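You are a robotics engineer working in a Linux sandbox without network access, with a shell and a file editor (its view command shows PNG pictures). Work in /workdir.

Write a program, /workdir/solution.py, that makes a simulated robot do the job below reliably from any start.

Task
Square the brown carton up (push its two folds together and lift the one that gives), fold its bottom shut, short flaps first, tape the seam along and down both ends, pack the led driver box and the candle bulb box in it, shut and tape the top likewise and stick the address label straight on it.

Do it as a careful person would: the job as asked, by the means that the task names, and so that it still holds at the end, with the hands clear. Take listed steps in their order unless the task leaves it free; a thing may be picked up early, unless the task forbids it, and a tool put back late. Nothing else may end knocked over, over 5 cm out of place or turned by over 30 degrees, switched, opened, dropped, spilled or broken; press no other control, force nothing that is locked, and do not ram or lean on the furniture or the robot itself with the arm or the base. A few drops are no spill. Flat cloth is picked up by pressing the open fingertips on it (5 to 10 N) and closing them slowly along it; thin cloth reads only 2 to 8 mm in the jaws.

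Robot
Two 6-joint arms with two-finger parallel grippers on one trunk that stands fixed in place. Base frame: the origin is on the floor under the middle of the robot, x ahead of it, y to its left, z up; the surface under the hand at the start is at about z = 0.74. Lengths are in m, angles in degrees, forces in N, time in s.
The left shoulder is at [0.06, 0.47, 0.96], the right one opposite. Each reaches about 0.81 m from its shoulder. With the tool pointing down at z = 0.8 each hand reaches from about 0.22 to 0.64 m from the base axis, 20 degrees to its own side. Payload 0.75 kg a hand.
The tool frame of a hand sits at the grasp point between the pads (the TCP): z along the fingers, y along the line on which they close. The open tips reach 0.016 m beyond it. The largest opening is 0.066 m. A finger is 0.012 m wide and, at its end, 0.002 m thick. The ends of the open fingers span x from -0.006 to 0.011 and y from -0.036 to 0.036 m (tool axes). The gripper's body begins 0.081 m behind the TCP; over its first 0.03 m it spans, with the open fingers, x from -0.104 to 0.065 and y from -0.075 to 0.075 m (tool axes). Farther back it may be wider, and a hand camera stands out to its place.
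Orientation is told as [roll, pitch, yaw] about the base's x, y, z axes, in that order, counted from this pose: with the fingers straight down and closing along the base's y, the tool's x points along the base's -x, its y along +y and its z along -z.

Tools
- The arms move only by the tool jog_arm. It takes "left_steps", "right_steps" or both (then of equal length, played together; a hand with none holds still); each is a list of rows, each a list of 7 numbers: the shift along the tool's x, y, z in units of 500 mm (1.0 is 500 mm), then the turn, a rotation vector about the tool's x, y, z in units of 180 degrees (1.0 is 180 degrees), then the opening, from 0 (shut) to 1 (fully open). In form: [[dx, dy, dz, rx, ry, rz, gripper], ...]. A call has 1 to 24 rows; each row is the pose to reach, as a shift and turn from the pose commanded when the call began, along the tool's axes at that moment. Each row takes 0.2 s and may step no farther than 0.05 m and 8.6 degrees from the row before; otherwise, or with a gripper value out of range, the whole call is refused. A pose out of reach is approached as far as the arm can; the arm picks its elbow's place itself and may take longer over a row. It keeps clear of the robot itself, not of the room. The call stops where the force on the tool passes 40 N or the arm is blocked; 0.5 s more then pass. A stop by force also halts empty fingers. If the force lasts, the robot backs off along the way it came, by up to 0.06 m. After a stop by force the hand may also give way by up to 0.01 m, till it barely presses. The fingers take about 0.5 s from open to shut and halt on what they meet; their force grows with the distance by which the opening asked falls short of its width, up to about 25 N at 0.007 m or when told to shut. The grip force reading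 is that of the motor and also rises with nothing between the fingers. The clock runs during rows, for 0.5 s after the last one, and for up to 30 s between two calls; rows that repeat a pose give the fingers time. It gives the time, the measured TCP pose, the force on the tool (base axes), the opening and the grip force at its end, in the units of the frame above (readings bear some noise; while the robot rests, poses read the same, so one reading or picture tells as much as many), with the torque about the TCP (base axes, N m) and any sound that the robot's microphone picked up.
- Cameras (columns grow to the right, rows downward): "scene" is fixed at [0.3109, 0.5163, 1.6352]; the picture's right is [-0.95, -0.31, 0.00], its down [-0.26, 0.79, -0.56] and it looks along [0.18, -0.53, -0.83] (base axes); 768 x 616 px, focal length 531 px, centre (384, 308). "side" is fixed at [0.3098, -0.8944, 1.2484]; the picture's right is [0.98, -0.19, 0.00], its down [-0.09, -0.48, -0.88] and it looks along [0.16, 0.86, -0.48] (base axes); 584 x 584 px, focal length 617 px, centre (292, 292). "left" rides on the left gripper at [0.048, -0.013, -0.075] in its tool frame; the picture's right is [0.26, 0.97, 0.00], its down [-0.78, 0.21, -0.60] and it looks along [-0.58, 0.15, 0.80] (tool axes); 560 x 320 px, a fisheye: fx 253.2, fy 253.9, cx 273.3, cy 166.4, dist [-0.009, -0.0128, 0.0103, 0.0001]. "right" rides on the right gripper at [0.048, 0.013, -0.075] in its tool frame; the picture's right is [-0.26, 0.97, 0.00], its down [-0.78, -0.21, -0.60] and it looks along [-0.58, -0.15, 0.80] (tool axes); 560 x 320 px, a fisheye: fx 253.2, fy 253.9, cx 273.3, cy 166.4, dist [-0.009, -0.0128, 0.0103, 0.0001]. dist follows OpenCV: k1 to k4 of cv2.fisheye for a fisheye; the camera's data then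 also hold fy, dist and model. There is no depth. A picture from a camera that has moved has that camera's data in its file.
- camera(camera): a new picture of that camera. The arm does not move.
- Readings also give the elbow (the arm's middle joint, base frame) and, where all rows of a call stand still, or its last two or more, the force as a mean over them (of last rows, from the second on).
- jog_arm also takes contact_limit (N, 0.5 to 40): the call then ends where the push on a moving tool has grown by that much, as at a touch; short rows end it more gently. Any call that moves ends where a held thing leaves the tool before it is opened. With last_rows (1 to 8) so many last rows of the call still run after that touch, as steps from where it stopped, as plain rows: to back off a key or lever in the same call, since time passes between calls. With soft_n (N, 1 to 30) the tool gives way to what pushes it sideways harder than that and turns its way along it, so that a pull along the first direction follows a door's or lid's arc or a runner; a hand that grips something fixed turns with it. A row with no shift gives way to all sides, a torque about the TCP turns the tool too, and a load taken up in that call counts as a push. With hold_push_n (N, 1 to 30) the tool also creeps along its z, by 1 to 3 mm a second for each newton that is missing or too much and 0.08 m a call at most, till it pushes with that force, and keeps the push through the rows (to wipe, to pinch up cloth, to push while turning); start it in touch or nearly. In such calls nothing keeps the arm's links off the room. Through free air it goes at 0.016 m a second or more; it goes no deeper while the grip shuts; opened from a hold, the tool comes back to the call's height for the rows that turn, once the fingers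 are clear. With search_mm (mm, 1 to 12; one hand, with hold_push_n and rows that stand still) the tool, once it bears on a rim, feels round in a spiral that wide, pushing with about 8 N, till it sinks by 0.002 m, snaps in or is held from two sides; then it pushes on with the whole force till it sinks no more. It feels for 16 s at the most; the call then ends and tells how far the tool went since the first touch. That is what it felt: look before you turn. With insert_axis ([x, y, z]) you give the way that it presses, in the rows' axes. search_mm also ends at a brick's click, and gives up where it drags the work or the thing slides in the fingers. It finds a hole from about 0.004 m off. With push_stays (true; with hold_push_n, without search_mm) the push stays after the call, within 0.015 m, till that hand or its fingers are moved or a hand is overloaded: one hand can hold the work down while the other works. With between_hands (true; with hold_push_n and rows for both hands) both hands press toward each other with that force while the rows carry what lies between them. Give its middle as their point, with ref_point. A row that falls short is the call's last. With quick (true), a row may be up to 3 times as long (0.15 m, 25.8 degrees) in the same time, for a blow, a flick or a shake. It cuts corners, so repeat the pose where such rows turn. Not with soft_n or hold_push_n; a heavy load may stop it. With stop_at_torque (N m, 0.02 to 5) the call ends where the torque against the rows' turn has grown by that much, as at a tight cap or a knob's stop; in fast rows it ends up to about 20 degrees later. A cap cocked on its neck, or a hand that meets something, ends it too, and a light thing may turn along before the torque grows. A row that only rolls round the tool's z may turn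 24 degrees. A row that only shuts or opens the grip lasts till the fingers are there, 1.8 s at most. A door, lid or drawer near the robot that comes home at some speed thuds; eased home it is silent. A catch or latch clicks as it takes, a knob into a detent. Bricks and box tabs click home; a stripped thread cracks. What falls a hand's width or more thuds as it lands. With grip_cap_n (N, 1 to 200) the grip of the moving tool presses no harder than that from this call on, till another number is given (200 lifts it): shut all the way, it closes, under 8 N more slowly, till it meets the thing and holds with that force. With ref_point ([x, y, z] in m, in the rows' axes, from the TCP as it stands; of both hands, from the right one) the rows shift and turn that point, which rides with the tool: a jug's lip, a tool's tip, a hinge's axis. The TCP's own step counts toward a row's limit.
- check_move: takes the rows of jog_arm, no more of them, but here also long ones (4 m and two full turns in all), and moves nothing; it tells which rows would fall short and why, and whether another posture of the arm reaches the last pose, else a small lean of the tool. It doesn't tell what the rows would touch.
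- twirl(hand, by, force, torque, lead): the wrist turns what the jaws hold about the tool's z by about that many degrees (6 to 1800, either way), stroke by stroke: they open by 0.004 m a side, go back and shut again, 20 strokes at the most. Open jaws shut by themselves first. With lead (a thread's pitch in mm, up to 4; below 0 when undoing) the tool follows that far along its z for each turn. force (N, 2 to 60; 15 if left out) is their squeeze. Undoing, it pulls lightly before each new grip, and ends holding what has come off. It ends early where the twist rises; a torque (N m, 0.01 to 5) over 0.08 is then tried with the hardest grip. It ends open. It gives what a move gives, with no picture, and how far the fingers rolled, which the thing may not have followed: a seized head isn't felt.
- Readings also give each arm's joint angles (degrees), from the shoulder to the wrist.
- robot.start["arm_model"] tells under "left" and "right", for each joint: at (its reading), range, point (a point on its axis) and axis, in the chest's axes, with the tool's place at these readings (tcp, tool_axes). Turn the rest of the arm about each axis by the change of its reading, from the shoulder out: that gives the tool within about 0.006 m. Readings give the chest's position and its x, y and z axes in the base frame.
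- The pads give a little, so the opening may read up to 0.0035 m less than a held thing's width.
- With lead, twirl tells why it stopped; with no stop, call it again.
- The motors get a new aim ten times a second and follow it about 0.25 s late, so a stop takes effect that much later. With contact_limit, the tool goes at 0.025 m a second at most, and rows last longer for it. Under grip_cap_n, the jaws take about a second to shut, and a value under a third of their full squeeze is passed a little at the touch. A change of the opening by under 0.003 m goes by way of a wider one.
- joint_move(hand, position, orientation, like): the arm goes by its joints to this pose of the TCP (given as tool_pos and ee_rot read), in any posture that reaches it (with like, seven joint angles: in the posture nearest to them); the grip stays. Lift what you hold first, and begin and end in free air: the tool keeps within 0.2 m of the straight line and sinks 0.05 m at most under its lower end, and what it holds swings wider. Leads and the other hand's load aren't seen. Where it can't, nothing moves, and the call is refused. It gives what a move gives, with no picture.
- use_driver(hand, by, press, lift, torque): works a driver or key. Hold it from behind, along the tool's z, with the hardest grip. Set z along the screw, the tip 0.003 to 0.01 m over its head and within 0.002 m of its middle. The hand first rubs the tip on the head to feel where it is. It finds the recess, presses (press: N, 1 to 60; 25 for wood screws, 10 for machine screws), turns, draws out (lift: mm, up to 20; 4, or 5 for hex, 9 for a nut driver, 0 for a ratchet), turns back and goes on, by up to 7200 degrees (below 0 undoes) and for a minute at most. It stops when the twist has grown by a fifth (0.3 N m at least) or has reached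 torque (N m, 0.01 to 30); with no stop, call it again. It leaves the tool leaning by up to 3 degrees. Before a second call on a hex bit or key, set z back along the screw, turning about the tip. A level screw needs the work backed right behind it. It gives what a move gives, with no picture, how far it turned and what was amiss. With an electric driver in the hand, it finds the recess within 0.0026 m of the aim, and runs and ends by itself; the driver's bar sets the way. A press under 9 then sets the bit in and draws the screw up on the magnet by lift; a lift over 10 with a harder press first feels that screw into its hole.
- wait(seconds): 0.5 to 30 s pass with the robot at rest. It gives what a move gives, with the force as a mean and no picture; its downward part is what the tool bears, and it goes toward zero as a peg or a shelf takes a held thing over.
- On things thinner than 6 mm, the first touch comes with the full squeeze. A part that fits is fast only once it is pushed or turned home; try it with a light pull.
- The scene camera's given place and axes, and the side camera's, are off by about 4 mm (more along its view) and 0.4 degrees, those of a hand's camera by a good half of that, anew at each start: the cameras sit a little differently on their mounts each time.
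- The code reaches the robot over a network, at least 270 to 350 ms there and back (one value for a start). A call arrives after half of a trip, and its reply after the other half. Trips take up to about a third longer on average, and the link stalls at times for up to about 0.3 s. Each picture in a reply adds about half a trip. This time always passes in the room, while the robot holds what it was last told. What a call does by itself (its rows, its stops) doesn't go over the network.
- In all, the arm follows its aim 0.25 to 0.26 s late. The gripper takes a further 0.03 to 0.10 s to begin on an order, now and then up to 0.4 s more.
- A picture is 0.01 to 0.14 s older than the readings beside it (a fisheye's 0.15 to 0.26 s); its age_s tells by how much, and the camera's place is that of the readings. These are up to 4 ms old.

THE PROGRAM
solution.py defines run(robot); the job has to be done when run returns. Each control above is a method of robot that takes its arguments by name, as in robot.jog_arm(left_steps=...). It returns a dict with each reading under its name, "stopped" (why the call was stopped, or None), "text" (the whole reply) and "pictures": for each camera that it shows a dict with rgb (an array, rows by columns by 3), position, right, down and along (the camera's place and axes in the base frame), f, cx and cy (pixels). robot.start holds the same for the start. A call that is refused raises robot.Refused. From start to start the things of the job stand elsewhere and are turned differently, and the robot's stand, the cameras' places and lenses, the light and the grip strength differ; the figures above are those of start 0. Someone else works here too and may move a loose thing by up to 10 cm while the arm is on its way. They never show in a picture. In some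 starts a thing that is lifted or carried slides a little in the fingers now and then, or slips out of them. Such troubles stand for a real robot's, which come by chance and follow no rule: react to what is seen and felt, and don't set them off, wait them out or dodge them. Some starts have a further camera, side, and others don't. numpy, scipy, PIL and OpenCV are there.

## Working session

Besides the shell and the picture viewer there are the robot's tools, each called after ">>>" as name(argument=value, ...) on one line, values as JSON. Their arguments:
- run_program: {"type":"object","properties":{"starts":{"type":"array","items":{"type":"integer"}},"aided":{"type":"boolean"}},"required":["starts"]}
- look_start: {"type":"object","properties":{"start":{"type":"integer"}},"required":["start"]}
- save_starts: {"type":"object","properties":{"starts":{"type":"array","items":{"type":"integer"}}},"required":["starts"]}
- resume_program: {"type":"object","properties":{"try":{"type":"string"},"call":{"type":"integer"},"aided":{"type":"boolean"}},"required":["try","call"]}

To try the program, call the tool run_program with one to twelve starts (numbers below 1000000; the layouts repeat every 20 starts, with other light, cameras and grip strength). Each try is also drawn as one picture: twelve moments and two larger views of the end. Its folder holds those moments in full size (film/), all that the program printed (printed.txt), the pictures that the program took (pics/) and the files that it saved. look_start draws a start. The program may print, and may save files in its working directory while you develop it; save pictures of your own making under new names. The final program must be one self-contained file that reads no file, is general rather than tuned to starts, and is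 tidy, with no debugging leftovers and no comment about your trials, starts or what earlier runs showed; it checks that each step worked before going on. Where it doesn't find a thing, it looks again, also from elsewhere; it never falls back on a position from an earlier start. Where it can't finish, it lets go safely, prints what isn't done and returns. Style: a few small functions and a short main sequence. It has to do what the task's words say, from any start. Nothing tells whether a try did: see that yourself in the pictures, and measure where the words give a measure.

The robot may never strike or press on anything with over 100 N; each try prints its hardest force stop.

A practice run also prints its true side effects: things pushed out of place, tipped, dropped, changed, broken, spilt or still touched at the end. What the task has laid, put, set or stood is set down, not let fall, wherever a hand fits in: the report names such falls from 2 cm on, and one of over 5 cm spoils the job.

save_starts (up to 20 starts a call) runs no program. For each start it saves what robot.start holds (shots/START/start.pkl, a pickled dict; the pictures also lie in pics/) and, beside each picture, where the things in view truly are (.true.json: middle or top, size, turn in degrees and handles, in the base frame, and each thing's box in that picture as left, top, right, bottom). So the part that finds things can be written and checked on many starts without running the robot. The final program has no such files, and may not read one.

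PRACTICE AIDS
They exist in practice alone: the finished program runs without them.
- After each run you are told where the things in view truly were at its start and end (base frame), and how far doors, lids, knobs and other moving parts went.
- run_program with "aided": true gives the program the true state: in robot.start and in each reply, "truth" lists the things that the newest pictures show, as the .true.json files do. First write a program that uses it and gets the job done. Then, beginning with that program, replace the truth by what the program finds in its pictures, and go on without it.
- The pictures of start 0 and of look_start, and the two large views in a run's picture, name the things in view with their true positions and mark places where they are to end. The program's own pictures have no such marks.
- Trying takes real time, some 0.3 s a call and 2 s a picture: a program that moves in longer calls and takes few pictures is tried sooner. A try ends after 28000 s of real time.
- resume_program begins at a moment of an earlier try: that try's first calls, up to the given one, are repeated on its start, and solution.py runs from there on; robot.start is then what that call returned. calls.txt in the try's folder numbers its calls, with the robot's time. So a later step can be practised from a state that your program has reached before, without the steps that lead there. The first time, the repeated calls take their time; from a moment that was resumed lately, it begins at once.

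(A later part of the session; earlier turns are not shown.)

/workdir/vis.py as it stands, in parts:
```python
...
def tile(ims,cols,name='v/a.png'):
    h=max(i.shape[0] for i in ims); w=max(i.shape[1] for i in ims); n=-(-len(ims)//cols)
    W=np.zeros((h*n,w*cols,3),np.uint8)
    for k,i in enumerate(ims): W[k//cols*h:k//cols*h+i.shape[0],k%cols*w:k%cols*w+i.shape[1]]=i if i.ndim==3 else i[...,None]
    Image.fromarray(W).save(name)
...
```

```bash
cd /workdir && cat src/b1_vision.py src/b2_things.py src/b3_look.py
```

```text
# ---------------------------------------------------------------- pictures

TABLE_COLOUR = vec(130, 158, 164)
COLOURS = {
    "table": lambda h, s, v: (h > 160) & (h < 204) & (s > 0.09) & (s < 0.45) & (v > 0.15),
    "card": lambda h, s, v: (h > 10) & (h < 62) & (s > 0.1) & (v > 0.12) & ((h < 42) | (s < 0.33)),
    "lit card": lambda h, s, v: (h > 10) & (h < 62) & (s > 0.08) & (v > 0.45) & ((h < 42) | (s < 0.33)),
    "orange": lambda h, s, v: (h > 12) & (h < 45) & (s > 0.5) & (v > 0.15),
    "yellow": lambda h, s, v: (h > 42) & (h < 75) & (s > np.where(v > 0.7, 0.17, 0.3)) & (v > 0.25),
    "blue": lambda h, s, v: (h > 204) & (h < 238) & (s > np.where(v > 0.6, 0.17, 0.36)) & (v > 0.22),
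    "white": lambda h, s, v: (s < np.where((h > 120) & (h < 204), 0.08, 0.17)) & (v > 0.65),
    "grey": lambda h, s, v: (h > 204) & (h < 320) & (s < 0.36) & (v < 0.6),
}
GLOSSY = "yellow", "blue"
# What the open fingers hide in the left hand's picture, in pixels; the right hand's is its mirror image.
FINGERS = np.array([[(209, 88), (0, 92), (0, 320), (132, 320)], [(347, 126), (560, 212), (560, 320), (372, 320)]])
# Spreads points evenly round a face with four corners.
AROUND = np.array([np.interp(np.arange(0, 4, 0.1), range(5), np.r_[row, row[0]]) for row in np.eye(4)]).T
GRID = np.moveaxis(np.mgrid[0.15:0.9:0.01, -0.7:0.6:0.01, :1], 0, 3)[:, :, 0]


class Picture:
    """A picture from a hand's camera, with its colour cast taken out."""

    def __init__(self, arm, data):
        self.arm, self.joints = arm, arm.joints
        self.focal, self.middle, self.dist = vec(data["f"], data["fy"]), vec(data["cx"], data["cy"]), data["dist"]
        tip, axes = arm.forward(arm.joints)
        self.mount = axes.T @ (data["position"] - tip), axes.T @ np.c_[data["right"], data["down"], data["along"]]
        rgb = cv2.GaussianBlur(np.float32(data["rgb"]), (0, 0), 0.8)
        r, g, b = np.moveaxis(rgb, 2, 0)
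        table = rgb[(r < 0.93 * g) & (b > 0.9 * g) & (b < 1.16 * g) & (g > 70)]
        gain = TABLE_COLOUR / np.median(table, 0) if len(table) > 2000 else np.ones(3)
        self.rgb = np.float32(np.minimum(rgb * gain / gain.min(), 255))
        self.hsv = np.moveaxis(cv2.cvtColor(self.rgb / 255, cv2.COLOR_RGB2HSV), 2, 0)
        self.free = np.ones(r.shape, np.float32)
        cv2.fillPoly(self.free, np.int32((FINGERS - (280, 0)) * (arm.side, 1) + (280, 0)), 0)
        self.maps = {}

    def project(self, points):
        errors = self.arm.errors
        tip, axes = self.arm.forward(self.joints + errors[:6])
        seen = (points - tip - axes @ (self.mount[0] + errors[6:9] / 1000)) @ (axes @ rot(errors[9:]) @ self.mount[1])
        off = np.linalg.norm(seen[..., :2], axis=-1, keepdims=True) + 1e-9
        angle = np.arctan2(off, seen[..., 2:])
        stretch = np.polyval([*self.dist[::-1], 1], np.minimum(angle ** 2, 2))
        return self.middle - 0.5 + self.focal * seen[..., :2] / off * angle * stretch

    def evidence(self, colour):
        """A map that is 1 on the colour, -1 on the bare table, and in between where it may be hidden."""
        if colour not in self.maps:
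            kinds = [COLOURS[name](*self.hsv) for name in (colour, "white", "table", "grey")]
            glare = 0.6 if colour in GLOSSY else 0
            self.maps[colour] = np.float32(np.select(kinds, [1, glare, -1, -0.4]) * self.free)
        return self.maps[colour]

    def cover(self, faces, rim=0):
        """A map that is 1 where the faces would show and -1 in a rim round them."""
        mask = np.zeros_like(self.free)
        outlines = np.int32(4 * self.project(AROUND[::2] @ faces))
        if rim:
            cv2.polylines(mask, outlines, True, -1, 2 * rim, shift=2)
        for outline in outlines:
            cv2.fillPoly(mask, [outline], 1, shift=2)
        return mask

    def outline(self, colour, faces, reach):
        """Looks for the faces' outline: which of their points lie on it, and its place and normal there."""
        pixels = self.project(AROUND @ faces)
        step = (np.roll(pixels, -1, 1) - pixels).reshape(-1, 2)
        length = np.linalg.norm(step, axis=1)
        pixels, normal = pixels.reshape(-1, 2), step[:, ::-1] * (1, -1) / (length[:, None] + 1e-9)
        mask = cv2.morphologyEx(self.cover(faces), cv2.MORPH_CLOSE, np.ones((7, 7), np.uint8))
        outward = np.round(sample(mask, pixels - 2.5 * normal) - sample(mask, pixels + 2.5 * normal))
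        stride = np.ceil(4 / (length + 0.1))
        nth = np.arange(len(pixels)) % 10
        index = np.flatnonzero((outward != 0) & (nth > 0) & (nth % stride == stride // 2))
        normal = normal[index] * outward[index, None]
        offsets = np.arange(-reach - 3, reach + 3.1, 0.5)
        lines = pixels[index, None] + offsets[:, None] * normal[:, None]
        change = np.linalg.norm([gaussian_filter1d(sample(self.rgb[..., c], lines), 1.2, order=1) for c in range(3)],
                                axis=0)[:, 6:-6]
        evidence, free = sample(self.evidence(colour), lines), sample(self.free, lines) > 0.99
        fall = np.maximum(evidence[:, :-12] - evidence[:, 12:], 0) * free[:, :-12] * free[:, 12:]
        best = np.argmax(change * fall * (1 - 0.5 * (offsets[6:-6] / reach) ** 2), axis=1)
        peak = change ** 2 * (np.abs(np.arange(change.shape[1]) - best[:, None]) <= 3)
        place = peak @ offsets[6:-6] / (peak.sum(1) + 1e-9)
        visible = free[:, len(offsets) // 2]
        place[(change * fall)[np.arange(len(index)), best] < 2.5] = np.nan
        return index[visible], (pixels[index] + place[:, None] * normal)[visible], normal[visible]


def sample(image, pixels):
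    return map_coordinates(image, [pixels[..., 1], pixels[..., 0]], order=1)


# ---------------------------------------------------------------- fitting shapes to pictures

def on_table(pose):
    """The origin and the axes of a shape from its x and y in mm and its yaw."""
    return vec(*pose[:2] / 1000, TABLE), rot(Z, pose[2])


# A pose is three numbers that place reads, and the shape's own angles, which are expected within spread
# of the values given. parts takes those and gives {colour: faces}. A search begins at each of the starts.
Shape = namedtuple("Shape", "name parts angles spread starts place",
                   defaults=((), (), np.arange(0, 360, 24)[:, None], on_table))


def placed(shape, pose):
    origin, axes = shape.place(pose)
    return {colour: origin + faces @ axes.T for colour, faces in shape.parts(*pose[3:]).items()}


def match(pictures, shape, pose):
    """How well the shape covers its colours, with the table round it."""
    return sum(np.vdot(picture.cover(faces, 4), picture.evidence(colour))
               for colour, faces in placed(shape, pose).items() for picture in pictures)


def coloured(pictures, shape, pose):
    """Whether the shape shows its colours: 1 if it does, less if they are scant."""
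    seen = np.concatenate([picture.evidence(colour)[picture.cover(faces) * picture.free > 0]
                           for colour, faces in placed(shape, pose).items() for picture in pictures])
    return np.clip(min(5 * np.sum(seen == 1), 1.8 * np.sum(seen)) / max(len(seen), 300), 0, 1)


def climb(pictures, shape, pose, sizes):
    """Shifts the pose in steps of those sizes for as long as it matches better."""
    best = match(pictures, shape, pose)
    steps = block_diag(2 * rot(Z, pose[2])[:2, :2].T, np.diag([1, *np.ones(len(shape.angles)) * 0.6]))[:4]
    start = pose
    for size, step in product(sizes, (*steps, *-steps)):
        while np.abs(pose + size * step - start)[2:].max() < 25:
            score = match(pictures, shape, pose + size * step)
            if score <= best:
                break
            best, pose = score, pose + size * step
    return best, pose


def search(pictures, shape):
    """The likeliest rough poses of the shape, wherever it is on the table."""
    colour, faces = next(iter(shape.parts(*shape.angles).items()))
    grid = GRID + (TABLE + faces[..., 2].mean()) * Z
    votes = sum(sample(picture.evidence(colour), picture.project(grid)) for picture in pictures)
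    size = 60 * faces[..., :2].reshape(-1, 2).std(0).mean()
    votes = gaussian_filter(votes, size) - 0.7 * gaussian_filter(votes, 2.5 * size)
    peaks = votes == maximum_filter(votes, 7)
    for spot in grid[peaks][np.argsort(-votes[peaks])[:3]]:
        found = []
        for start in shape.starts:
            shift = spot - placed(shape, vec(0, 0, *start))[colour].mean((0, 1))
            found.append(climb(pictures, shape, vec(*1000 * shift[:2], *start), (10, 6)))
        for _, pose in sorted(found, key=lambda entry: -entry[0])[:4]:
            yield climb(pictures, shape, pose, (6, 3, 3, 1.5))[1]


def refine(pictures, shape, pose, arms=(), reaches=(10, 6, 4, 3)):
    """Fits the pose, and the errors of those arms, to outlines; also tells how well it fits, 0 to 1."""
    def misses(values):
        for arm, errors in zip(arms, values[len(pose):].reshape(-1, 12)):
            arm.errors = errors
        parts = placed(shape, values[:len(pose)])
        return np.concatenate([np.sum((picture.project((AROUND @ parts[colour]).reshape(-1, 3)[index]) - found)
                                      * normal, axis=1) for picture, colour, index, found, normal in outlines])

    values = np.concatenate([pose, *[arm.errors for arm in arms]])
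    expected = np.concatenate([pose[:3], shape.angles, np.zeros(12 * len(arms))])
    stiffness = block_diag(np.diag(vec(30, 30, 15, *shape.spread) ** -2), *[arm.error_stiffness() for arm in arms])
    for reach in reaches:
        outlines = [(picture, colour, *picture.outline(colour, faces, reach))
                    for colour, faces in placed(shape, values[:len(pose)]).items() for picture in pictures]
        miss = misses(values)
        seen = ~np.isnan(miss)
        slopes = np.array([(misses(values + 0.01 * e) - miss)[seen] / 0.01 for e in np.eye(len(values))]).T
        step = np.zeros(len(values))
        for _ in range(8):
            weights = 0.15 / (1 + ((miss[seen] + slopes @ step) / (0.3 * reach)) ** 2)
            step = np.linalg.solve(slopes.T * weights @ slopes + stiffness,
                                   stiffness @ (expected - values) - slopes.T * weights @ miss[seen])
        values = values + step
    miss, pose = misses(values), values[:len(pose)]
    return pose, np.sum(np.abs(miss) < 2) / max(len(miss), 25) * coloured(pictures, shape, pose)


def recognise(pictures, shape):
    """The pose of the shape in the pictures, and how well it fits there."""
    return max((refine(pictures, shape, pose) for pose in search(pictures, shape)), key=lambda fit: fit[1])


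# ---------------------------------------------------------------- the things of the job

Thing = namedtuple("Thing", "centre u")
Tube = namedtuple("Tube", "centre u angle")
Carton = namedtuple("Carton", "centre u skew shorts longs")
INVERTED, UPRIGHT = TABLE + 0.1715, TABLE + 0.1035


def panel(a, b, across):
    return [a, b, b + across, a + across]


def prism(outline, low, high):
    """The sides and the top of an upright block or cylinder."""
    n = len(outline)
    ring = [vec(*corner, high) for corner in outline] * 2
    return np.array([panel(ring[i], ring[i + 1], (low - high) * Z) for i in range(n)]
                    + [ring[i:i + 2] + ring[i + n // 2:i + n // 2 + 2] for i in range(n // 2 if n > 4 else 1)])


def block(x, y, length, width, low, high):
    return prism(vec(x, y) + np.array([(1, 1), (-1, 1), (-1, -1), (1, -1)]) * (length / 2, width / 2), low, high)


def disc(x, y, radius, low, high):
    return prism([vec(x, y) + radius * heading(deg)[:2] for deg in range(0, 360, 30)], low, high)


def flat_parts():
    faces = [panel(vec(-0.171, -0.05, 0.007), vec(-0.029, -0.05, 0.012), 0.1 * Y),
             panel(vec(-0.029, -0.05, 0.0125), vec(0.171, -0.05, 0.0125), 0.1 * Y)]
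    for s in (1, -1):
        faces += [panel(vec(-0.167, s * 0.048, 0.007), vec(-0.029, s * 0.048, 0.012), s * 0.0705 * Y),
                  panel(vec(-0.029, s * 0.048, 0.0125), vec(0.168, s * 0.048, 0.0125), s * 0.0732 * Y)]
    return {"lit card": np.array(faces)}


def tube_parts(angle):
    up = 0.143 * vec(cos(angle), 0, sin(angle))
    ring = [corner + vec(0, -0.1205, 0.002) for corner in panel(-0.102 * X, 0.102 * X, up)] * 2
    return {"card": np.array([panel(ring[i], ring[i + 1], 0.241 * Y) for i in range(4)])}


def carton_parts(height, skew, *flaps):
    """The walls, and the near and far short flaps and the right and left long ones, folded in so far."""
    across, top = heading(90 + skew), (height - TABLE) * Z
    faces = [panel(-0.1 * X - 0.07 * across, 0.1 * X - 0.07 * across, 0.14 * across)] if height < INVERTED else []
    for angle, (out, along) in zip(flaps, ((-X, across), (X, across), (-across, X), (across, X))):
        reach, half, lower = (0.1037, 0.0725, 0.0037) if along is across else (0.0737, 0.1025, 0)
        a, b = top + reach * out - half * along, top + reach * out + half * along
        flap = 0.072 * (Z * cos(angle) - out * sin(angle))
        faces += [panel(a, b, -top), panel(a + 0.005 * along - lower * Z, b - 0.005 * along - lower * Z, flap)]
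    return {"card": np.array(faces)}


def carton_shape(height, shorts, longs):
    """The standing carton, its short and its long flaps folded in by about so much."""
    angles = 0, shorts, shorts, longs, longs
    return Shape("carton", partial(carton_parts, height), angles, (4, 10, 10, 15, 15),
                 [(yaw, *angles) for yaw in range(-115, 46, 20)])


def fixed(name, **parts):
    return Shape(name, lambda: parts)


FLAT = Shape("carton", flat_parts)
TUBE = Shape("carton", tube_parts, (60,), (40,), list(product((-105, -90, -75), (5, 30, 55, 80, 105))))
BOXES = [fixed("led driver box", blue=block(0, 0, 0.135, 0.05, 0, 0.04)),
         fixed("candle bulb box", yellow=block(0, 0, 0.135, 0.05, 0, 0.04))]
GUN = fixed("tape gun", orange=disc(0.038, 0.01, 0.055, 0.004, 0.054),
            blue=np.r_[block(-0.087, -0.017, 0.129, 0.02, 0.014, 0.044), disc(0.038, 0.01, 0.038, 0.054, 0.054)])
LABEL = fixed("address label", white=block(0, 0, 0.076, 0.114, 0.075, 0.075)[4:], grey=block(0, 0.026, 0.12, 0.118, 0, 0.075))


# ---------------------------------------------------------------- looking

# A view is the line of sight's yaw (inward) and pitch, the wrist's distance and the hand's roll.
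CALIBRATION_VIEWS = (45, 48, 0.48, -70), (105, 48, 0.45, 70), (80, 68, 0.46, 130), (20, 65, 0.5, -20)
OTHER_VIEWS = (0, 0, 0, 0), (-8, -6, 0.02, 0), (-25, -12, 0.04, 0), (10, 6, 0.08, 40), (-15, -4, 0.1, -40), (0, 0, 0.02, 0)


def viewpoint(arm, target, yaw, pitch, distance, roll):
    """The aim at which the hand's camera looks at the target, the wrist that far off or as near as it gets."""
    wanted = target - distance * (heading(-arm.side * yaw) * cos(pitch) - Z * sin(pitch)) - arm.shoulder
    wrist = arm.shoulder + unit(wanted) * np.clip(norm(wanted), 0.27, 0.56)
    sight = unit(target - wrist)
    axes = rot(sight, arm.side * roll) @ frame(sight, -left_of(sight)) @ rot(Y, 8)
    posture = arm.postures(wrist + HAND * axes[:, 2], axes)[0]
    return Aim(*arm.forward(np.clip(posture, LOW + 20, HIGH - 20)), 1)


def rest(rig, *arms):
    """Takes hands out of the way."""
    rig.swing({arm: [Aim(vec(0.3, 0.45 * arm.side, 1.04), facing(-arm.side * Y, 80), 1)] for arm in arms})


def photograph(rig, arm):
    return Picture(arm, rig.call("camera", camera=arm.name)["pictures"][arm.name])


def look(rig, arms, target, view):
    rig.swing({arm: [viewpoint(arm, target, *view)] for arm in arms})
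    return [photograph(rig, arm) for arm in arms]


def spot_of(pose, height=TABLE):
    return vec(*pose[:2] / 1000, height)


def locate(rig, shape, arms, height, view, enough=0.75):
    """Looks for a thing where it was last, then from elsewhere; gives its pose and the pictures."""
    for change in OTHER_VIEWS:
        target = at_height(rig.places[shape.name], height)
        pictures = look(rig, arms, target, np.add(view, change))
        pose, fit = recognise(pictures, shape)
        if fit > enough:
            rig.places[shape.name] = spot_of(pose)
            if norm(spot_of(pose, height) - target) < 0.11:
                return pose, pictures
    raise Trouble(f"the {shape.name} is not to be seen as it should be")


def confirm(rig, arm, shape, thing):
    """The thing as the hand sees it from close by, just before taking it."""
    pose, fit = refine([photograph(rig, arm)], shape, vec(*1000 * thing.centre[:2], yaw_of(thing.u)), (), (16, 12, 8, 5, 4))
    if fit < 0.4:
        raise Trouble(f"the {shape.name} has moved")
    return Thing(spot_of(pose, thing.centre[2]), heading(pose[2]))


def slots_first(pictures, pose):
    """The flat carton's pose, turned so that the slots between its flaps lie where its model has them."""
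    def contrast(yaw):
        lines = np.moveaxis(np.mgrid[-0.036:-0.022:0.001, -0.11:0.11:0.005, :1], 0, 3)[:, :, 0]
        points = spot_of(pose, TABLE + 0.012) + lines @ rot(Z, yaw).T
        pixels = [(picture, picture.project(points)) for picture in pictures]
        return sum(np.std(sample(picture.hsv[2], at), 0) @ np.min(sample(picture.evidence("card"), at) > 0, 0)
                   for picture, at in pixels)
    return vec(*pose[:2], max(pose[2], pose[2] + 180, key=contrast))


def find_flat(rig, arms):
    pose, pictures = locate(rig, FLAT, arms, TABLE, (62, 54, 0.54, 0), 0.65)
    pose = refine(pictures, FLAT, slots_first(pictures, pose))[0]
    return Thing(spot_of(pose), heading(pose[2]))


def calibrate(rig):
    """Learns the errors of both arms from pictures of the flat carton, and returns these."""
    pictures, before = [], [arm.errors for arm in rig.arms]
    for arm in rig.arms:
        pictures += [look(rig, [arm], rig.places[FLAT.name], view)[0] for view in CALIBRATION_VIEWS]
        rest(rig, arm)
    pose = refine(pictures, FLAT, recognise(pictures[3:4], FLAT)[0], rig.arms, (24, 20, 16, 12, 8, 6))[0]
    pose, fit = refine(pictures, FLAT, slots_first(pictures, pose), rig.arms, (6, 4, 3, 3))
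    for arm, errors in zip(rig.arms, before):
        arm.errors = arm.errors if fit > 0.8 else errors
        arm.planned = arm.planned + (arm.errors - errors)[:6]
    if fit <= 0.8:
        raise Trouble("the pictures of the flat carton do not agree")
    rig.places[FLAT.name] = spot_of(pose)
    return pictures


def survey(rig):
    """Calibrates the arms, and finds the table's front edge and the things on the table."""
    rest(rig, *rig.arms)
    pictures = look(rig, [rig.left], vec(0.45, 0.15, TABLE), (50, 60, 0.58, 0))
    rig.places[FLAT.name] = spot_of(recognise(pictures, FLAT)[0])
    pictures = calibrate(rig)
    pixels = [(picture, picture.project(GRID + TABLE * Z)) for picture in pictures]
    bare = sum(sample(picture.evidence("table"), at) > 0.9 for picture, at in pixels)
    rig.edge = GRID[np.argmax(np.mean(bare > 1, 1) > 0.2), 0, 0] - 0.005
    pictures = [look(rig, [rig.right], vec(x, y, TABLE), (yaw, 58, 0.52, 0))[0]
                for x, y, yaw in ((0.4, -0.05, 60), (0.55, -0.15, 40), (0.4, -0.3, 60), (0.65, -0.45, 30))]
    for shape in (*BOXES, GUN, LABEL):
        rig.places[shape.name] = spot_of(recognise(pictures, shape)[0])


def find_tube(rig):
    """The lying carton and the angle at which its walls stand; u points to the right."""
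    pose, _ = locate(rig, TUBE, rig.arms, TABLE + 0.05, (68, 50, 0.56, 0))
    return Tube(spot_of(pose), heading(pose[2]), pose[3])


def find_carton(rig, height, shorts, longs):
    """The standing carton, its upper flaps folded in by about those angles; u points ahead or to the right."""
    pose, _ = locate(rig, carton_shape(height, shorts, longs), rig.arms, height - 0.03, (75, 50, 0.56, 0))
    return Carton(spot_of(pose, height), heading(pose[2]), pose[3], pose[4:6], pose[6:])


def find_thing(rig, shape, height, view, enough=0.7):
    pose, _ = locate(rig, shape, [rig.right], TABLE + height, view, enough)
    return Thing(spot_of(pose, TABLE + height), heading(pose[2]))


def find_box(rig, shape):
    return find_thing(rig, shape, 0.02, (60, 55, 0.43, 0))


def find_gun(rig):
    return find_thing(rig, GUN, 0.029, (0, 62, 0.43, 180))


def find_label(rig):
    return find_thing(rig, LABEL, 0.075, (50, 55, 0.42, 0), 0.5)
```

```bash
cd /workdir && cat dev.py exp.py solution.py ed.py tl.sh lg.sh sh.py vis.py
```

```text
"""development harness: logging, state pickles, truth stubs"""
import sys,os,glob,pickle,traceback,json,time
import numpy as np
np.set_printoptions(precision=4,suppress=True,linewidth=170)
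def load(parts=None):
    import types
    m=types.ModuleType('prog'); sys.modules['prog']=m
    for f in sorted(glob.glob('/workdir/src/*.py')): exec(compile(open(f).read(),os.path.basename(f),'exec'),m.__dict__)
    return m
P=load(); from prog import *
OFFS={10:{'left':vec(0.1,0.2,-0.8,-1.0,2.0,-3.4),'right':vec(0.6,0.5,-0.3,-2.4,0.2,-0.5)},
      11:{'left':vec(1.6,0.1,-0.2,-3.4,-0.7,2.6),'right':vec(-0.9,0.2,-0.3,2.2,1.1,0.4)}}
mm=lambda v:'['+' '.join('%d'%round(x*1000) for x in v)+']'
def note(rig,r):
    rig.tr={t['name']:t for t in r.get('truth',[])}; rig.truth.update(rig.tr); rig.last={k:v for k,v in r.items() if k not in('pictures','truth')} if 'left_ee_rot' in r else rig.last
def save(rig):
    r=rig.robot; rig.robot=None; pickle.dump(rig,open(f'state_{rig.n}.pkl','wb')); rig.robot=r
_call=Rig.call
def call(rig,name,**k):
    if rig.n>rig.saved: pass
    r=_call(rig,name,**k); rig.n+=1; note(rig,r)
    if r.get('stopped'): print('  STOPPED',rig.n,name,r['stopped'][:130])
    if name=='joint_move': print('  anchor',rig.n,k['hand'])
    for l in r['text'].split('\n'):
        if not l.startswith(('time','left_','right_','chest','taken','stops so far','stopped in','left joints allow','right joints allow')): print('  >>',rig.n,l[:170])
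    return r
Rig.call=call
def saving(f):
    def g(rig,*a,**k):
        try: return f(rig,*a,**k)
        finally:
            save(rig)
            if VERBOSE[0] and f.__name__=='play': report(rig,([s.name for s in traceback.extract_stack() if s.filename[1]=='_' and s.name not in('move','go','both','shift','approach','approach_both','attempt')]or[''])[-1][:11])
    return g
VERBOSE=[0]
Rig.play=saving(Rig.play); Rig.anchor=saving(Rig.anchor)
def true_hold(rig):
    g=rig.tr.get('blue tape gun')
    if not g: return
    p,R=rig.right.measured(); c=R.T@(vec(*g['centre'])-p); d=c-R.T@(vec(*g['handles'][0])-p)
    piv=np.degrees(np.arctan2(d[0],d[2])); pry=np.degrees(np.arcsin(-d[1]/norm(d)))-10.8
    G=(rot(Z,-pry)@facing(X,piv)).T
    return -G.T@c,piv,pry,R@G,p+R@(c+G@ROLLER)
def rel(rig,p):
    if not hasattr(rig,'ref'): return p
    e,w=rig.ref; return vec((p-e)@w,(p-e)@left_of(w),(p-e)[2])
def report(rig,tag=''):
    s=f'[{rig.n}] {tag}'
    for a in rig.arms[rig.right.load[1]>0:]:
        p,R=a.measured(); t=f" {a.name[0].upper()}{mm(p)} e{mm(p-a.aim().tip)}"+(' w%.1f'%(a.width*1e3) if a.grip==0 and a.width>0.001 else '')
        if t!=rig.shown.get(a.name): s+=t
        rig.shown[a.name]=t
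    T=rig.tr; c=T.get('brown carton')
    t=(f" c{mm(c['centre'])} y{c.get('yaw',999):.0f} t{c.get('tilt')}" if c else '')+' '+' '.join(''.join(w[0] for w in k.split()[2:4])+'%.0f'%v['now'] for k,v in sorted(T.items()) if 'now' in v and 'carton' in k and abs(v['now'])>2 and 'back wall' not in k and 'right wall' not in k)
    if t!=rig.shown.get('c'): s+=t
    rig.shown['c']=t
    if rig.right.load[1] and true_hold(rig):
        tip,piv,pry,G,ro=true_hold(rig)
        s+=f" piv{piv:.0f} pry{pry:.1f} al{-np.degrees(np.arctan2(G[2,0],G[2,1])):.0f} roller{mm(rel(rig,ro))} tip{mm(tip)}"
    print(s)
def held_report(rig,tag=''):
    if HELD[0] and tag.startswith(HELD[0]) and tag[0]!='h' and 'rgb' in (p:=rig.call('camera',camera='right')['pictures']['right']) and true_hold(rig):
        pickle.dump(dict(pic=p,hold=true_hold(rig),reading=rig.right.reading,width=rig.right.width),open(f'held_{rig.n}.pkl','wb'))
    if VERBOSE[0] or HELD[0] and tag.startswith(HELD[0]): report(rig,tag)
HELD=[0]
P.report=held_report
def start(robot,state=None,offs=None,edge=0.25):
    sys.stdout=open('log.txt','w',buffering=1)
    if state: rig=pickle.load(open(state,'rb')); rig.robot=robot
    else:
        rig=Rig(robot); rig.n=0; rig.saved=0; rig.truth={}; rig.shown={}; 
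        if offs:
            for a in rig.arms: a.errors[:6]=OFFS[offs][a.name]; a.restart()
    note(rig,robot.start); return rig
# ---- truth
def t_theta(T):
    for k in('left','right'):
        if f'brown carton {k} wall' in T: return T[f'brown carton {k} wall']['now']
    return 180-T['brown carton back wall']['now']
def flat_of(T):
    c=T['brown carton inside']; u=heading(c['yaw']); return Thing(at_height(c.get('centre') or c['top'],TABLE)+0.0445*left_of(u)+0.07*u,u)
def t_flat(rig):
    return flat_of(rig.truth)
def t_tube(rig):
    c=rig.truth['brown carton']; return Tube(at_height(c['centre'],TABLE),heading(c['yaw']),t_theta(rig.tr))
def t_carton(rig,height):
    T=rig.truth; end='bottom' if height>0.88 else 'top'; F={k:T[f'brown carton {k} {end} flap'] for k in('left','right','front','back')}
    p={k:vec(*f['pivot']) for k,f in F.items()}; c=np.mean(list(p.values()),0); u=unit(at_height(np.cross(p['front']-p['back'],Z),0))
    a=vec(*F['front']['axis']); u=unit(at_height(p['left']-p['right'],0)); u=u*np.sign(u@vec(1,-1,0))
    sh=sorted(('left','right'),key=lambda k:p[k]@u); lo=sorted(('front','back'),key=lambda k:-p[k]@left_of(u))
    return Carton(at_height(c,height),u,t_theta(T)-90,vec(*[F[k]['now'] for k in sh]),vec(*[F[k]['now'] for k in lo]))
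def t_thing(rig,name):
    t=rig.truth[name]; return Thing(vec(*t['centre']),heading(t['yaw']))
# ---- logging of the real perception
_photo=P.photograph
def photograph(rig,arm):
    p=_photo(rig,arm); save(rig); return p
P.photograph=photograph
def truth_pose(rig,shape,n):
    T=rig.truth
    if shape is FLAT: t=flat_of(T); return vec(*t.centre[:2]*1e3,yaw_of(t.u))
    if shape.name=='carton' and n==4: c=T['brown carton']; return vec(*vec(*c['centre'][:2])*1e3,c['yaw'],t_theta(T))
    if shape.name=='carton':
        h=INVERTED if len(shape.parts(*shape.angles)['card'])==8 else UPRIGHT; t=t_carton(rig,h); return vec(*t.centre[:2]*1e3,yaw_of(t.u),t.skew,*t.shorts,*t.longs)
    t=T[{'tape gun':'blue tape gun'}.get(shape.name,shape.name)]; return vec(*vec(*t['centre'][:2])*1e3,t['yaw'])
def compare(rig,shape,pose):
    try: t=truth_pose(rig,shape,len(pose))
    except Exception: return 'at %s'%pose.round().astype(int).tolist()
    e=pose[:3]-t[:3]; e[2]=wrap(e[2],180); return 'true %s err %s'%(t.round().astype(int).tolist(),e.round().astype(int).tolist())+(' ang %s'%pose[3:].round().astype(int).tolist() if len(pose)>3 else '')
RIG=[None]
_rec=P.recognise
def recognise(pictures,shape):
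    pose,fit=_rec(pictures,shape)
    if RIG[0]: print(f'[{RIG[0].n}] see {shape.name[:6]} fit {fit:.2f}',compare(RIG[0],shape,pose))
    return pose,fit
P.recognise=recognise
_ref=P.refine
def refine(pictures,shape,pose,*a):
    pose,fit=_ref(pictures,shape,pose,*a); who=sys._getframe(1).f_code.co_name
    if RIG[0] and (who=='confirm' or who=='calibrate' and len(a[1])==4): print(f'[{RIG[0].n}] {who} fit {fit:.2f}',compare(RIG[0],shape,pose))
    return pose,fit
P.refine=refine
def steps(rig,first=0,last=99,tries=True):
    RIG[0]=rig
    for i,s in list(enumerate(P.STEPS))[first:last+1]:
        print(f'[{rig.n}] == {i} {s[0]}  t={rig.last.get("time",0):.0f}'); save(rig)
        if not P.attempt(rig,*s): print('FAILED',s[0]); return
    rest(rig,*rig.arms); print('DONE t=%.0f'%rig.last['time'])
def resume(robot,*runs):
    """the state of one of the runs that fits the moment resumed from"""
    t=robot.start['time']; q=vec(*robot.start.get('right_joint angles',[0]*7)); best=[]
    for r in runs:
        for d in glob.glob(f'/workdir/runs/{r}*'):
            for l in open(d+'/calls.txt'):
                w=l.split(); f=f'{d}/state_{w[0]}.pkl'
                if w[0].isdigit() and abs(float(w[1])-t)<1.5 and os.path.exists(f): best.append((norm(vec(*pickle.load(open(f,'rb')).last['right_joint angles'])-q)+abs(float(w[1])-t),f))
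    rig=start(robot,min(best)[1]); print('from',min(best)); RIG[0]=rig; return rig
def main(robot):
    rig=resume(robot,'082'); HELD[0]=('hold','(0.0125, -0.012, 26, -5.5','(0.0125, -0.048')
    steps(rig,9)
import sys; sys.path.insert(0,'/workdir')
from dev import *
def run(robot):
    try:
        exec(open('/workdir/exp.py').read(),globals()); main(robot)
    except Exception: print(traceback.format_exc()[-900:])
def sub(f,a,b):
    f=[x for x in __import__('glob').glob('/workdir/src/*.py') if x.split('/')[-1].startswith(f)][0] if not f.endswith('.py') else f
    s=open(f).read(); assert s.count(a)==1,(f,s.count(a),a); open(f,'w').write(s.replace(a,b))
#!/bin/bash
# tl.sh run from-step lines : compact taping log
R=$(ls -d runs/$1* | tail -1); echo $R; awk -v s="== ${2:-0} " 'index($0,s){p=1} p' $R/log.txt | grep -v '  anchor' | sed 's/ c\[.*piv/ piv/; s/ R\[[^]]*\]//; s/the commanded pose.*//; s/ true / T/; s/, /,/g; s/0\.0/./g; s/  >> [0-9]* heard://; s/roller/ro/' | cut -c1-150 | head -${3:-60}
#!/bin/bash
# lg.sh run_start from-step: brief log
R=$(ls -d runs/$1* | tail -1); echo $R; awk -v s="== ${2:-0} " 'index($0,s){p=1} p' $R/log.txt | grep -v '  anchor' | sed 's/the commanded pose.*//; s/ true / T/; s/, /,/g' | cut -c1-${4:-150} | head -${3:-60}
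from dev import *
def show(run,ns,hs):
    d=glob.glob(f'runs/{run}*')[0]; C={int(l.split()[0]):l.split()[3] for l in open(d+'/calls.txt') if l[0].isdigit()}; last={}
    for n in ns:
        f=f'{d}/state_{n}.pkl'
        if not os.path.exists(f) or C.get(n)=='camera': continue
        r=pickle.load(open(f,'rb')); s=str(n)
        for h in hs:
            a=r.left if h=='l' else r.right; p,R=a.measured()
            t=f" {h}{mm(p)} e{mm(p-a.aim().tip)} L{a.stretch(p,R)*1e3:.0f} F{mm(vec(*r.last[a.name+'_ft_force'])/1e3)} w{a.width*1e3:.0f}"+(f' q{mm(a.joints/1e3)}' if len(hs)==1 else '')
            if last.get(h)!=t[:14]: s+=t
            last[h]=t[:14]
        try:
            T=r.truth; c=t_carton(r,INVERTED if T['brown carton']['centre'][2]>0.83 else UPRIGHT); t=f" c{mm(c.centre[:2])}{yaw_of(c.u):.0f} {mm(c.shorts/1e3)}{mm(c.longs/1e3)}"
            if last.get('c')!=t: s+=t
            last['c']=t
        except Exception: pass
        print(s)
if __name__=='__main__': show(sys.argv[1],range(int(sys.argv[2]),int(sys.argv[3])+1),sys.argv[4] if len(sys.argv)>4 else 'lr')
from lib import *
import cv2
from PIL import Image
class Cam:
    def __init__(s,p):
        s.rgb=np.asarray(p['rgb']); s.p=np.array(p['position'],float)
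        M=np.c_[p['right'],p['down'],p['along']]; U,_,V=np.linalg.svd(M); s.R=U@V
        s.f=A(p['f'],p.get('fy',p['f'])); s.c=A(p['cx'],p['cy']); s.k=np.array(p['dist']) if p.get('model')=='fisheye' else None
    def moved(s,x):
        import copy; c=copy.copy(s); c.p=s.p+x[:3]; c.R=Rot.from_rotvec(x[3:6]).as_matrix()@s.R; return c
    def proj(s,P):
        d=(np.asarray(P)-s.p)@s.R
        if s.k is None: return s.c+s.f*d[...,:2]/np.maximum(d[...,2:],1e-3)-0.5
        r=np.linalg.norm(d[...,:2],axis=-1,keepdims=True)+1e-12; t=np.arctan2(r,d[...,2:]); t2=np.minimum(t*t,2.0)
        return s.c+s.f*d[...,:2]/r*t*(1+t2*(s.k[0]+t2*(s.k[1]+t2*(s.k[2]+t2*s.k[3]))))-0.5
    def ray(s,uv):
        m=(np.asarray(uv,float)+0.5-s.c)/s.f
        if s.k is None: d=np.concatenate([m,np.ones_like(m[...,:1])],-1)
        else:
            r=np.linalg.norm(m,axis=-1,keepdims=True)+1e-12; t=r.copy()
            for _ in range(6): t2=t*t; t=r/(1+t2*(s.k[0]+t2*(s.k[1]+t2*(s.k[2]+t2*s.k[3]))))
            d=np.concatenate([m/r*np.sin(t),np.cos(t)],-1)
        return (d/np.linalg.norm(d,axis=-1,keepdims=True))@s.R.T
    def onz(s,uv,z):
        d=s.ray(uv); return s.p+d*((z-s.p[2])/d[...,2:])
    def rect(s,o,ex,ey,w,h,res,img=None):
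        a,b=np.meshgrid((np.arange(round(w/res))+.5)*res-w/2,h/2-(np.arange(round(h/res))+.5)*res)
        uv=s.proj(o+a[...,None]*ex+b[...,None]*ey).astype(np.float32)
        return cv2.remap(s.rgb if img is None else img,uv[...,0],uv[...,1],cv2.INTER_CUBIC)
def loadpic(f):
    p=json.load(open(f[:-4]+'.json')); p['rgb']=np.array(Image.open(f).convert('RGB')); return p
def tile(ims,cols,name='v/a.png'):
    h=max(i.shape[0] for i in ims); w=max(i.shape[1] for i in ims); n=-(-len(ims)//cols)
    W=np.zeros((h*n,w*cols,3),np.uint8)
    for k,i in enumerate(ims): W[k//cols*h:k//cols*h+i.shape[0],k%cols*w:k%cols*w+i.shape[1]]=i if i.ndim==3 else i[...,None]
    Image.fromarray(W).save(name)
def flat_truth(T):
    c=T['brown carton']; a=np.radians(c['yaw']); u=A(np.cos(a),np.sin(a),0)
    return A(*c['centre'][:2],0.74)+0.07*u,u,np.cross(Z,u)
from scipy.ndimage import map_coordinates, gaussian_filter1d
def seg(a,b,n,m=0.008):
    a,b=A(*a),A(*b); L=np.linalg.norm(b-a); t=np.linspace(m,L-m,max(2,int(L/0.01)))/L
    return a+t[:,None]*(b-a),np.tile(A(*n),(len(t),1))
def flat_edges():
    E=[]
    for s in (1,-1):
        E+=[seg((-.167,s*.1185,.007),(-.032,s*.1185,.012),(0,s,0)),seg((-.026,s*.1212,.0125),(.168,s*.1212,.0125),(0,s,0)),
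            seg((-.167,s*.05,.007),(-.167,s*.1185,.007),(-1,0,0)),seg((.168,s*.05,.0125),(.168,s*.121,.0125),(1,0,0)),
            seg((-.032,s*.05,.012),(-.032,s*.1185,.012),(1,0,0)),seg((-.026,s*.05,.0125),(-.026,s*.121,.0125),(-1,0,0))]
    E+=[seg((-.171,-.047,.007),(-.171,.047,.007),(-1,0,0)),seg((.171,-.047,.0125),(.171,.047,.0125),(1,0,0))]
    return np.vstack([e[0] for e in E]),np.vstack([e[1] for e in E])
def find_edges(cam,F,P,T,N,rng,valid=None,thr=4):
    uv=cam.proj(P); t=cam.proj(P+T*1e-3)-uv; n=t[:,::-1]*[1,-1]; n/=np.linalg.norm(n,axis=1,keepdims=True)+1e-12
    n*=np.sign(((cam.proj(P+N*1e-3)-uv)*n).sum(1))[:,None]
    s=np.arange(-rng-2,rng+2.01,0.5); Q=uv[:,None]+s[None,:,None]*n[:,None]
    pr=map_coordinates(F,[Q[...,1],Q[...,0]],order=1,mode='nearest')
    g=-gaussian_filter1d(pr,1.6,axis=1,order=1)*2
    ok=map_coordinates(np.ones(F.shape,np.float32) if valid is None else valid.astype(np.float32),[Q[...,1],Q[...,0]],order=0,cval=0)>0.5
    g=g*ok; g[:,:4]=0; g[:,-4:]=0
    k=np.clip((g*(1-0.5*(s/(rng+2))**2)).argmax(1),1,len(s)-2); i=np.arange(len(P))
    a,b,c=g[i,k-1],g[i,k],g[i,k+1]; d=s[k]+0.5*np.clip(0.5*(a-c)/np.minimum(a-2*b+c,-1e-6),-1,1)
    return uv+d[:,None]*n,n,(b>thr)&(a>0)&(c>0)
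```

```bash
cd /workdir && ls runs/083_start10/pics | grep png | tr '\n' ' '; python3 -c "
from vis import *
import glob
fs=[glob.glob('runs/083_start10/pics/%d_*.png'%n)[0] for n in (345,346,359,360,371,372)]
tile([np.array(Image.open(f).convert('RGB')) for f in fs],2)
"
```

```text
270_left.png 271_right.png 279_right.png 282_right.png 286_right.png 292_right.png 301_right.png 303_right.png 310_right.png 312_right.png 314_right.png 316_right.png 319_right.png 322_right.png 324_right.png 326_right.png 328_right.png 330_right.png 333_right.png 345_left.png 346_right.png 359_left.png 360_right.png 371_left.png 372_right.png 374_right.png 378_right.png 391_left.png 392_right.png 394_right.png 399_right.png 411_left.png 412_right.png 433_right.png 436_left.png 437_right.png 439_left.png 440_right.png 444_left.png 445_right.png 449_left.png 450_right.png 454_left.png 455_right.png 460_left.png 461_right.png 469_right.png 471_left.png 472_right.png 474_left.png 475_right.png 480_left.png 481_right.png 485_left.png 486_right.png 490_left.png 491_right.png 495_left.png 496_right.png 505_right.png 507_left.png 508_right.png 510_left.png 511_right.png 515_left.png 516_right.png 520_left.png 521_right.png 525_left.png 526_right.png 531_left.png 532_right.png 
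```

View /workdir/v/a.png

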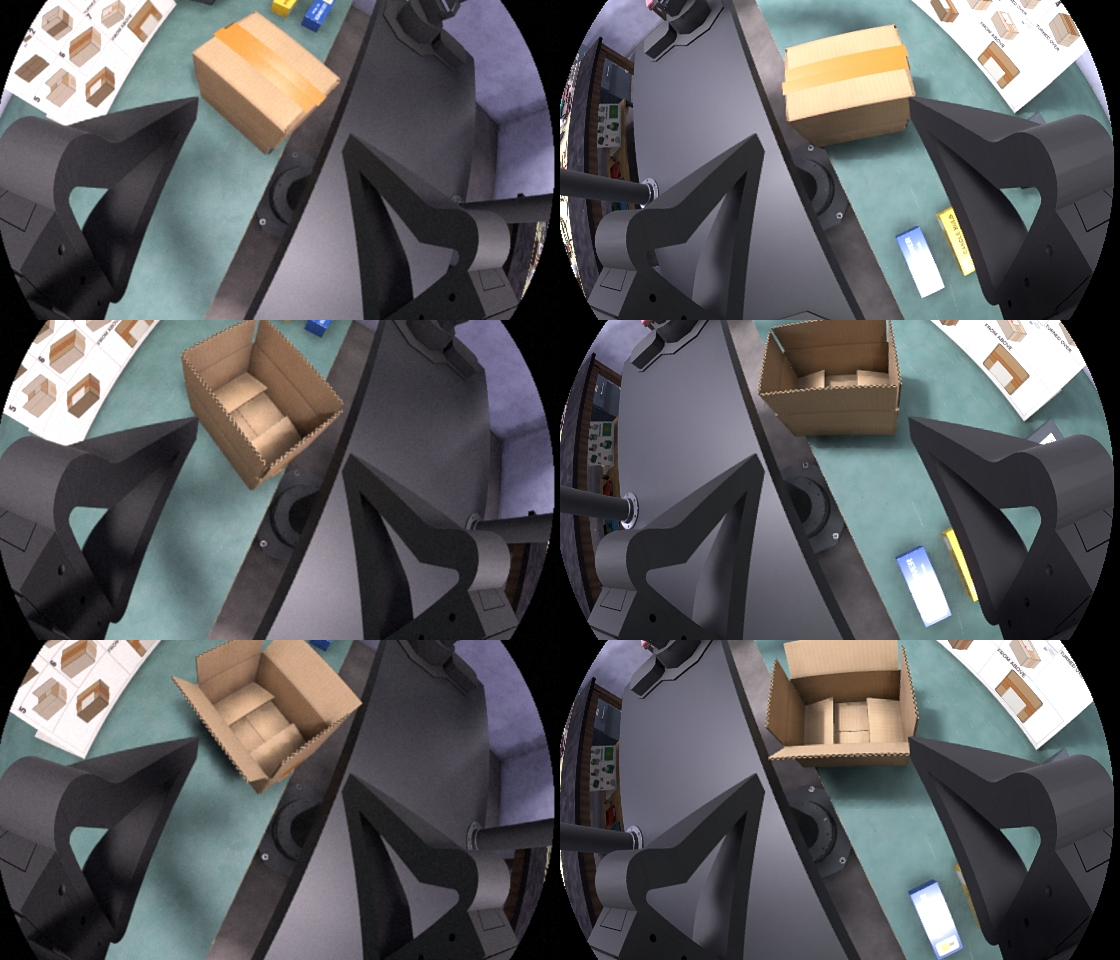

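```bash
cd /workdir && python3 -c "
from vis import *
import glob
def c(n,x,y):
    f=glob.glob('runs/083_start10/pics/%d_*.png'%n)[0]
    return np.array(Image.open(f).convert('RGB').crop((x,y,x+180,y+170)).resize((540,510),Image.BICUBIC))
tile([c(345,180,0),c(346,200,0)],2)
"; ./tl.sh 083 9 70; ls runs/083_start10 runs/083_start10/film | grep -v state_
```

```text
runs/083_start10
[223] == 9 tape the bottom  t=585
[227] see carton fit 0.91 T[349,-24,-16,-3,109,109,46,46] err [-2,-3,0] ang [-2,95,95,41,41]
[234] see tape g fit 0.92 T[660,-474,-3] err [-9,-4,0]
[237] confirm fit 0.73 T[660,-474,-3] err [-4,-3,0]
[241] hold 0.79 [-42,-14,38,-1,-2] e[-3 -2 -6] w21.8 piv38 pry-0.9 al91 ro[681 -513 959] tip[-42 -20 -17]
[246] hold 0.68 [-43,-13,38,-2,-3] e[0 1 -3] w21.8 piv38 pry-0.3 al68 ro[-21 -3 25] tip[-43 -15 -10]
 rip
 rip
 rip
 rip
[255] hold 0.52 [-48,-10,39,2,-1] e[-7 2 -1] w21.8 piv38 pry2.2 al57 ro[21 -4 11] tip[-44 -15 -10]
 rip
[257] hold 0.56 [-47,-10,37,4,0] e[-4 -1 -3] w22.2 piv37 pry3.2 al56 ro[62 1 10] tip[-43 -14 -10]
 rip
[263] hold 0.50 [-44,-13,38,4,-2] e[-2 -2 -5] w23.0 piv38 pry6.1 al50 ro[101 7 10] tip[-44 -14 -10]
 rip
[265] hold 0.46 [-47,-11,38,7,1] e[-2 0 -1] w23.0 piv38 pry6.1 al48 ro[156 -2 10] tip[-43 -13 -10]
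 rip
[267] hold 0.34 [-48,-11,37,0,0] e[-12 1 -14] w21.8 piv38 pry-2.4 al57 ro[253 5 -25] tip[-47 -13 -11]
[269] hold 0.33 [-40,-17,31,1,1] e[0 -2 0] w21.8 piv37 pry-1.6 al28 ro[29 6 -19] tip[-44 -13 -11]
[272] (.125,-.12,26,-5.5,0) e[4 -3 3] w23.0 piv37 pry-5.7 al29 ro[14 16 -21] tip[-45 -13 -11]
[275] (.125,-.48,26,-5.5,0) e[-2 -3 2] w23.0 piv37 pry-5.8 al26 ro[14 17 -52] tip[-45 -12 -11]
[277] (.125,-.48,40,-3.5,0) e[2 -2 -1] w23.0 piv37 pry-5.9 al41 ro[13 13 -57] tip[-45 -12 -11]
[279] (.125,-.48,44,-3.5,0) e[0 -2 -2] w23.0 piv37 pry-5.8 al44 ro[13 13 -55] tip[-45 -12 -11]
[281] (.125,-.48,48,-3.5,0) e[0 -1 -2] w23.0 piv37 pry-5.9 al48 ro[13 12 -55] tip[-45 -13 -11]
 snap
[283] (.125,-.48,52,-3.5,0) e[-2 -1 -1] w23.0 piv36 pry-6.4 al52 ro[16 12 -55] tip[-45 -12 -11]
[285] hold 0.31 [-38,-18,27,-1,5] e[1 1 0] w23.0 piv36 pry-5.8 al60 ro[15 7 50] tip[-44 -12 -10]
[294] == 10 turn the carton over  t=740
[298] see carton fit 0.89 T[347,-30,-16,-3,108,108,91,91] err [-2,-3,0] ang [-2,90,90,90,90]
[308] == 11 spread the top flaps  t=782
[311] see carton fit 0.96 T[346,3,-27,-3,0,0,1,-1] err [-2,-2,0] ang [2,3,2,0,2]
[317] == 12 pack the led driver box  t=807
[322] see carton fit 0.91 T[345,3,-28,-3,0,0,-34,-35] err [-1,-1,0] ang [2,2,2,-32,-32]
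[324] see led dr fit 0.96 T[323,-382,89] err [-4,-1,0]
[328] confirm fit 0.76 T[323,-382,89] err [-2,-6,-1]
[336] == 13 pack the candle bulb box  t=862
[341] see carton fit 0.89 T[342,-2,-28,-3,0,0,-34,-35] err [-1,-2,1] ang [2,2,2,-29,-31]
[343] see candle fit 0.94 T[417,-381,89] err [-3,-2,0]
[347] confirm fit 0.83 T[417,-381,89] err [-2,-6,0]
[355] == 14 fold the top flaps  t=915
[360] see carton fit 0.92 T[344,2,-28,-3,0,0,-34,-35] err [0,-1,1] ang [2,2,2,-32,-31]
[377] == 15 turn the carton for taping  t=974
[380] see addres fit 0.71 T[622,-304,-84] err [-3,-2,0]
[383] see carton fit 0.67 T[334,-55,-9,-3,94,68,-26,-35] err [-1,-4,1] ang [2,92,92,58,66]
[386] see carton fit 0.67 T[334,-55,-9,-3,94,68,-26,-35] err [-1,0,0] ang [3,92,92,72,58]
[391] see carton fit 0.67 T[334,-55,-9,-3,94,68,-26,-35] err [-4,-2,0] ang [3,92,92,74,59]
[396] see carton fit 0.69 T[334,-55,-9,-3,94,68,-26,-35] err [-4,-7,4] ang [-1,92,92,58,57]
[401] see carton fit 0.71 T[334,-55,-9,-3,94,68,-26,-35] err [-2,-1,1] ang [2,92,92,64,62]
[406] see carton fit 0.68 T[334,-55,-9,-3,94,68,-26,-35] err [-2,-3,1] ang [2,92,92,55,62]
turn the carton for taping: the carton is not to be seen as it should be
[414] see addres fit 0.74 T[622,-304,-84] err [-4,-2,1]
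[417] see carton fit 0.64 T[334,-55,-9,-3,94,68,-26,-35] err [-1,-4,1] ang [2,92,92,57,65]
[420] see carton fit 0.63 T[334,-55,-9,-3,94,68,-26,-35] err [-1,-1,0] ang [3,92,92,63,62]
[425] see carton fit 0.66 T[334,-55,-9,-3,94,68,-26,-35] err [-4,-2,0] ang [3,92,92,75,58]
[430] see carton fit 0.68 T[334,-55,-9,-3,94,68,-26,-35] err [-4,-7,3] ang [0,92,92,60,60]
[435] see carton fit 0.74 T[334,-55,-9,-3,94,68,-26,-35] err [-2,-1,1] ang [3,92,92,65,66]
[440] see carton fit 0.69 T[334,-55,-9,-3,94,68,-26,-35] err [-2,-2,1] ang [2,92,92,57,63]
turn the carton for taping: the carton is not to be seen as it should be
[448] see addres fit 0.55 T[622,-304,-84] err [-3,-2,1]
[451] see carton fit 0.65 T[334,-55,-9,-3,94,68,-26,-35] err [-1,-5,1] ang [2,92,92,58,66]
[454] see carton fit 0.64 T[334,-55,-9,-3,94,68,-26,-35] err [-1,-1,0] ang [3,92,92,64,60]
[459] see carton fit 0.65 T[334,-55,-9,-3,94,68,-26,-35] err [-5,-2,0] ang [3,92,92,74,59]
[464] see carton fit 0.68 T[334,-55,-9,-3,94,68,-26,-35] err [-3,-8,4] ang [-1,92,92,59,60]
[469] see carton fit 0.75 T[334,-55,-9,-3,94,68,-26,-35] err [-2,-1,1] ang [3,92,92,65,61]
[474] see carton fit 0.69 T[334,-55,-9,-3,94,68,-26,-35] err [-2,-3,1] ang [2,92,92,57,62]
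turn the carton for taping: the carton is not to be seen as it should be
FAILED turn the carton for taping
runs/083_start10:
calls.txt
film
film.png
held_272.pkl
held_275.pkl
held_277.pkl
held_279.pkl
held_281.pkl
held_283.pkl
log.txt
pics
printed.txt
solution.py

runs/083_start10/film:
00_0s.png
01_42s.png
02_83s.png
03_132s.png
04_191s.png
05_272s.png
06_435s.png
07_610s.png
08_799s.png
09_936s.png
10_1095s.png
11_1243s.png
```

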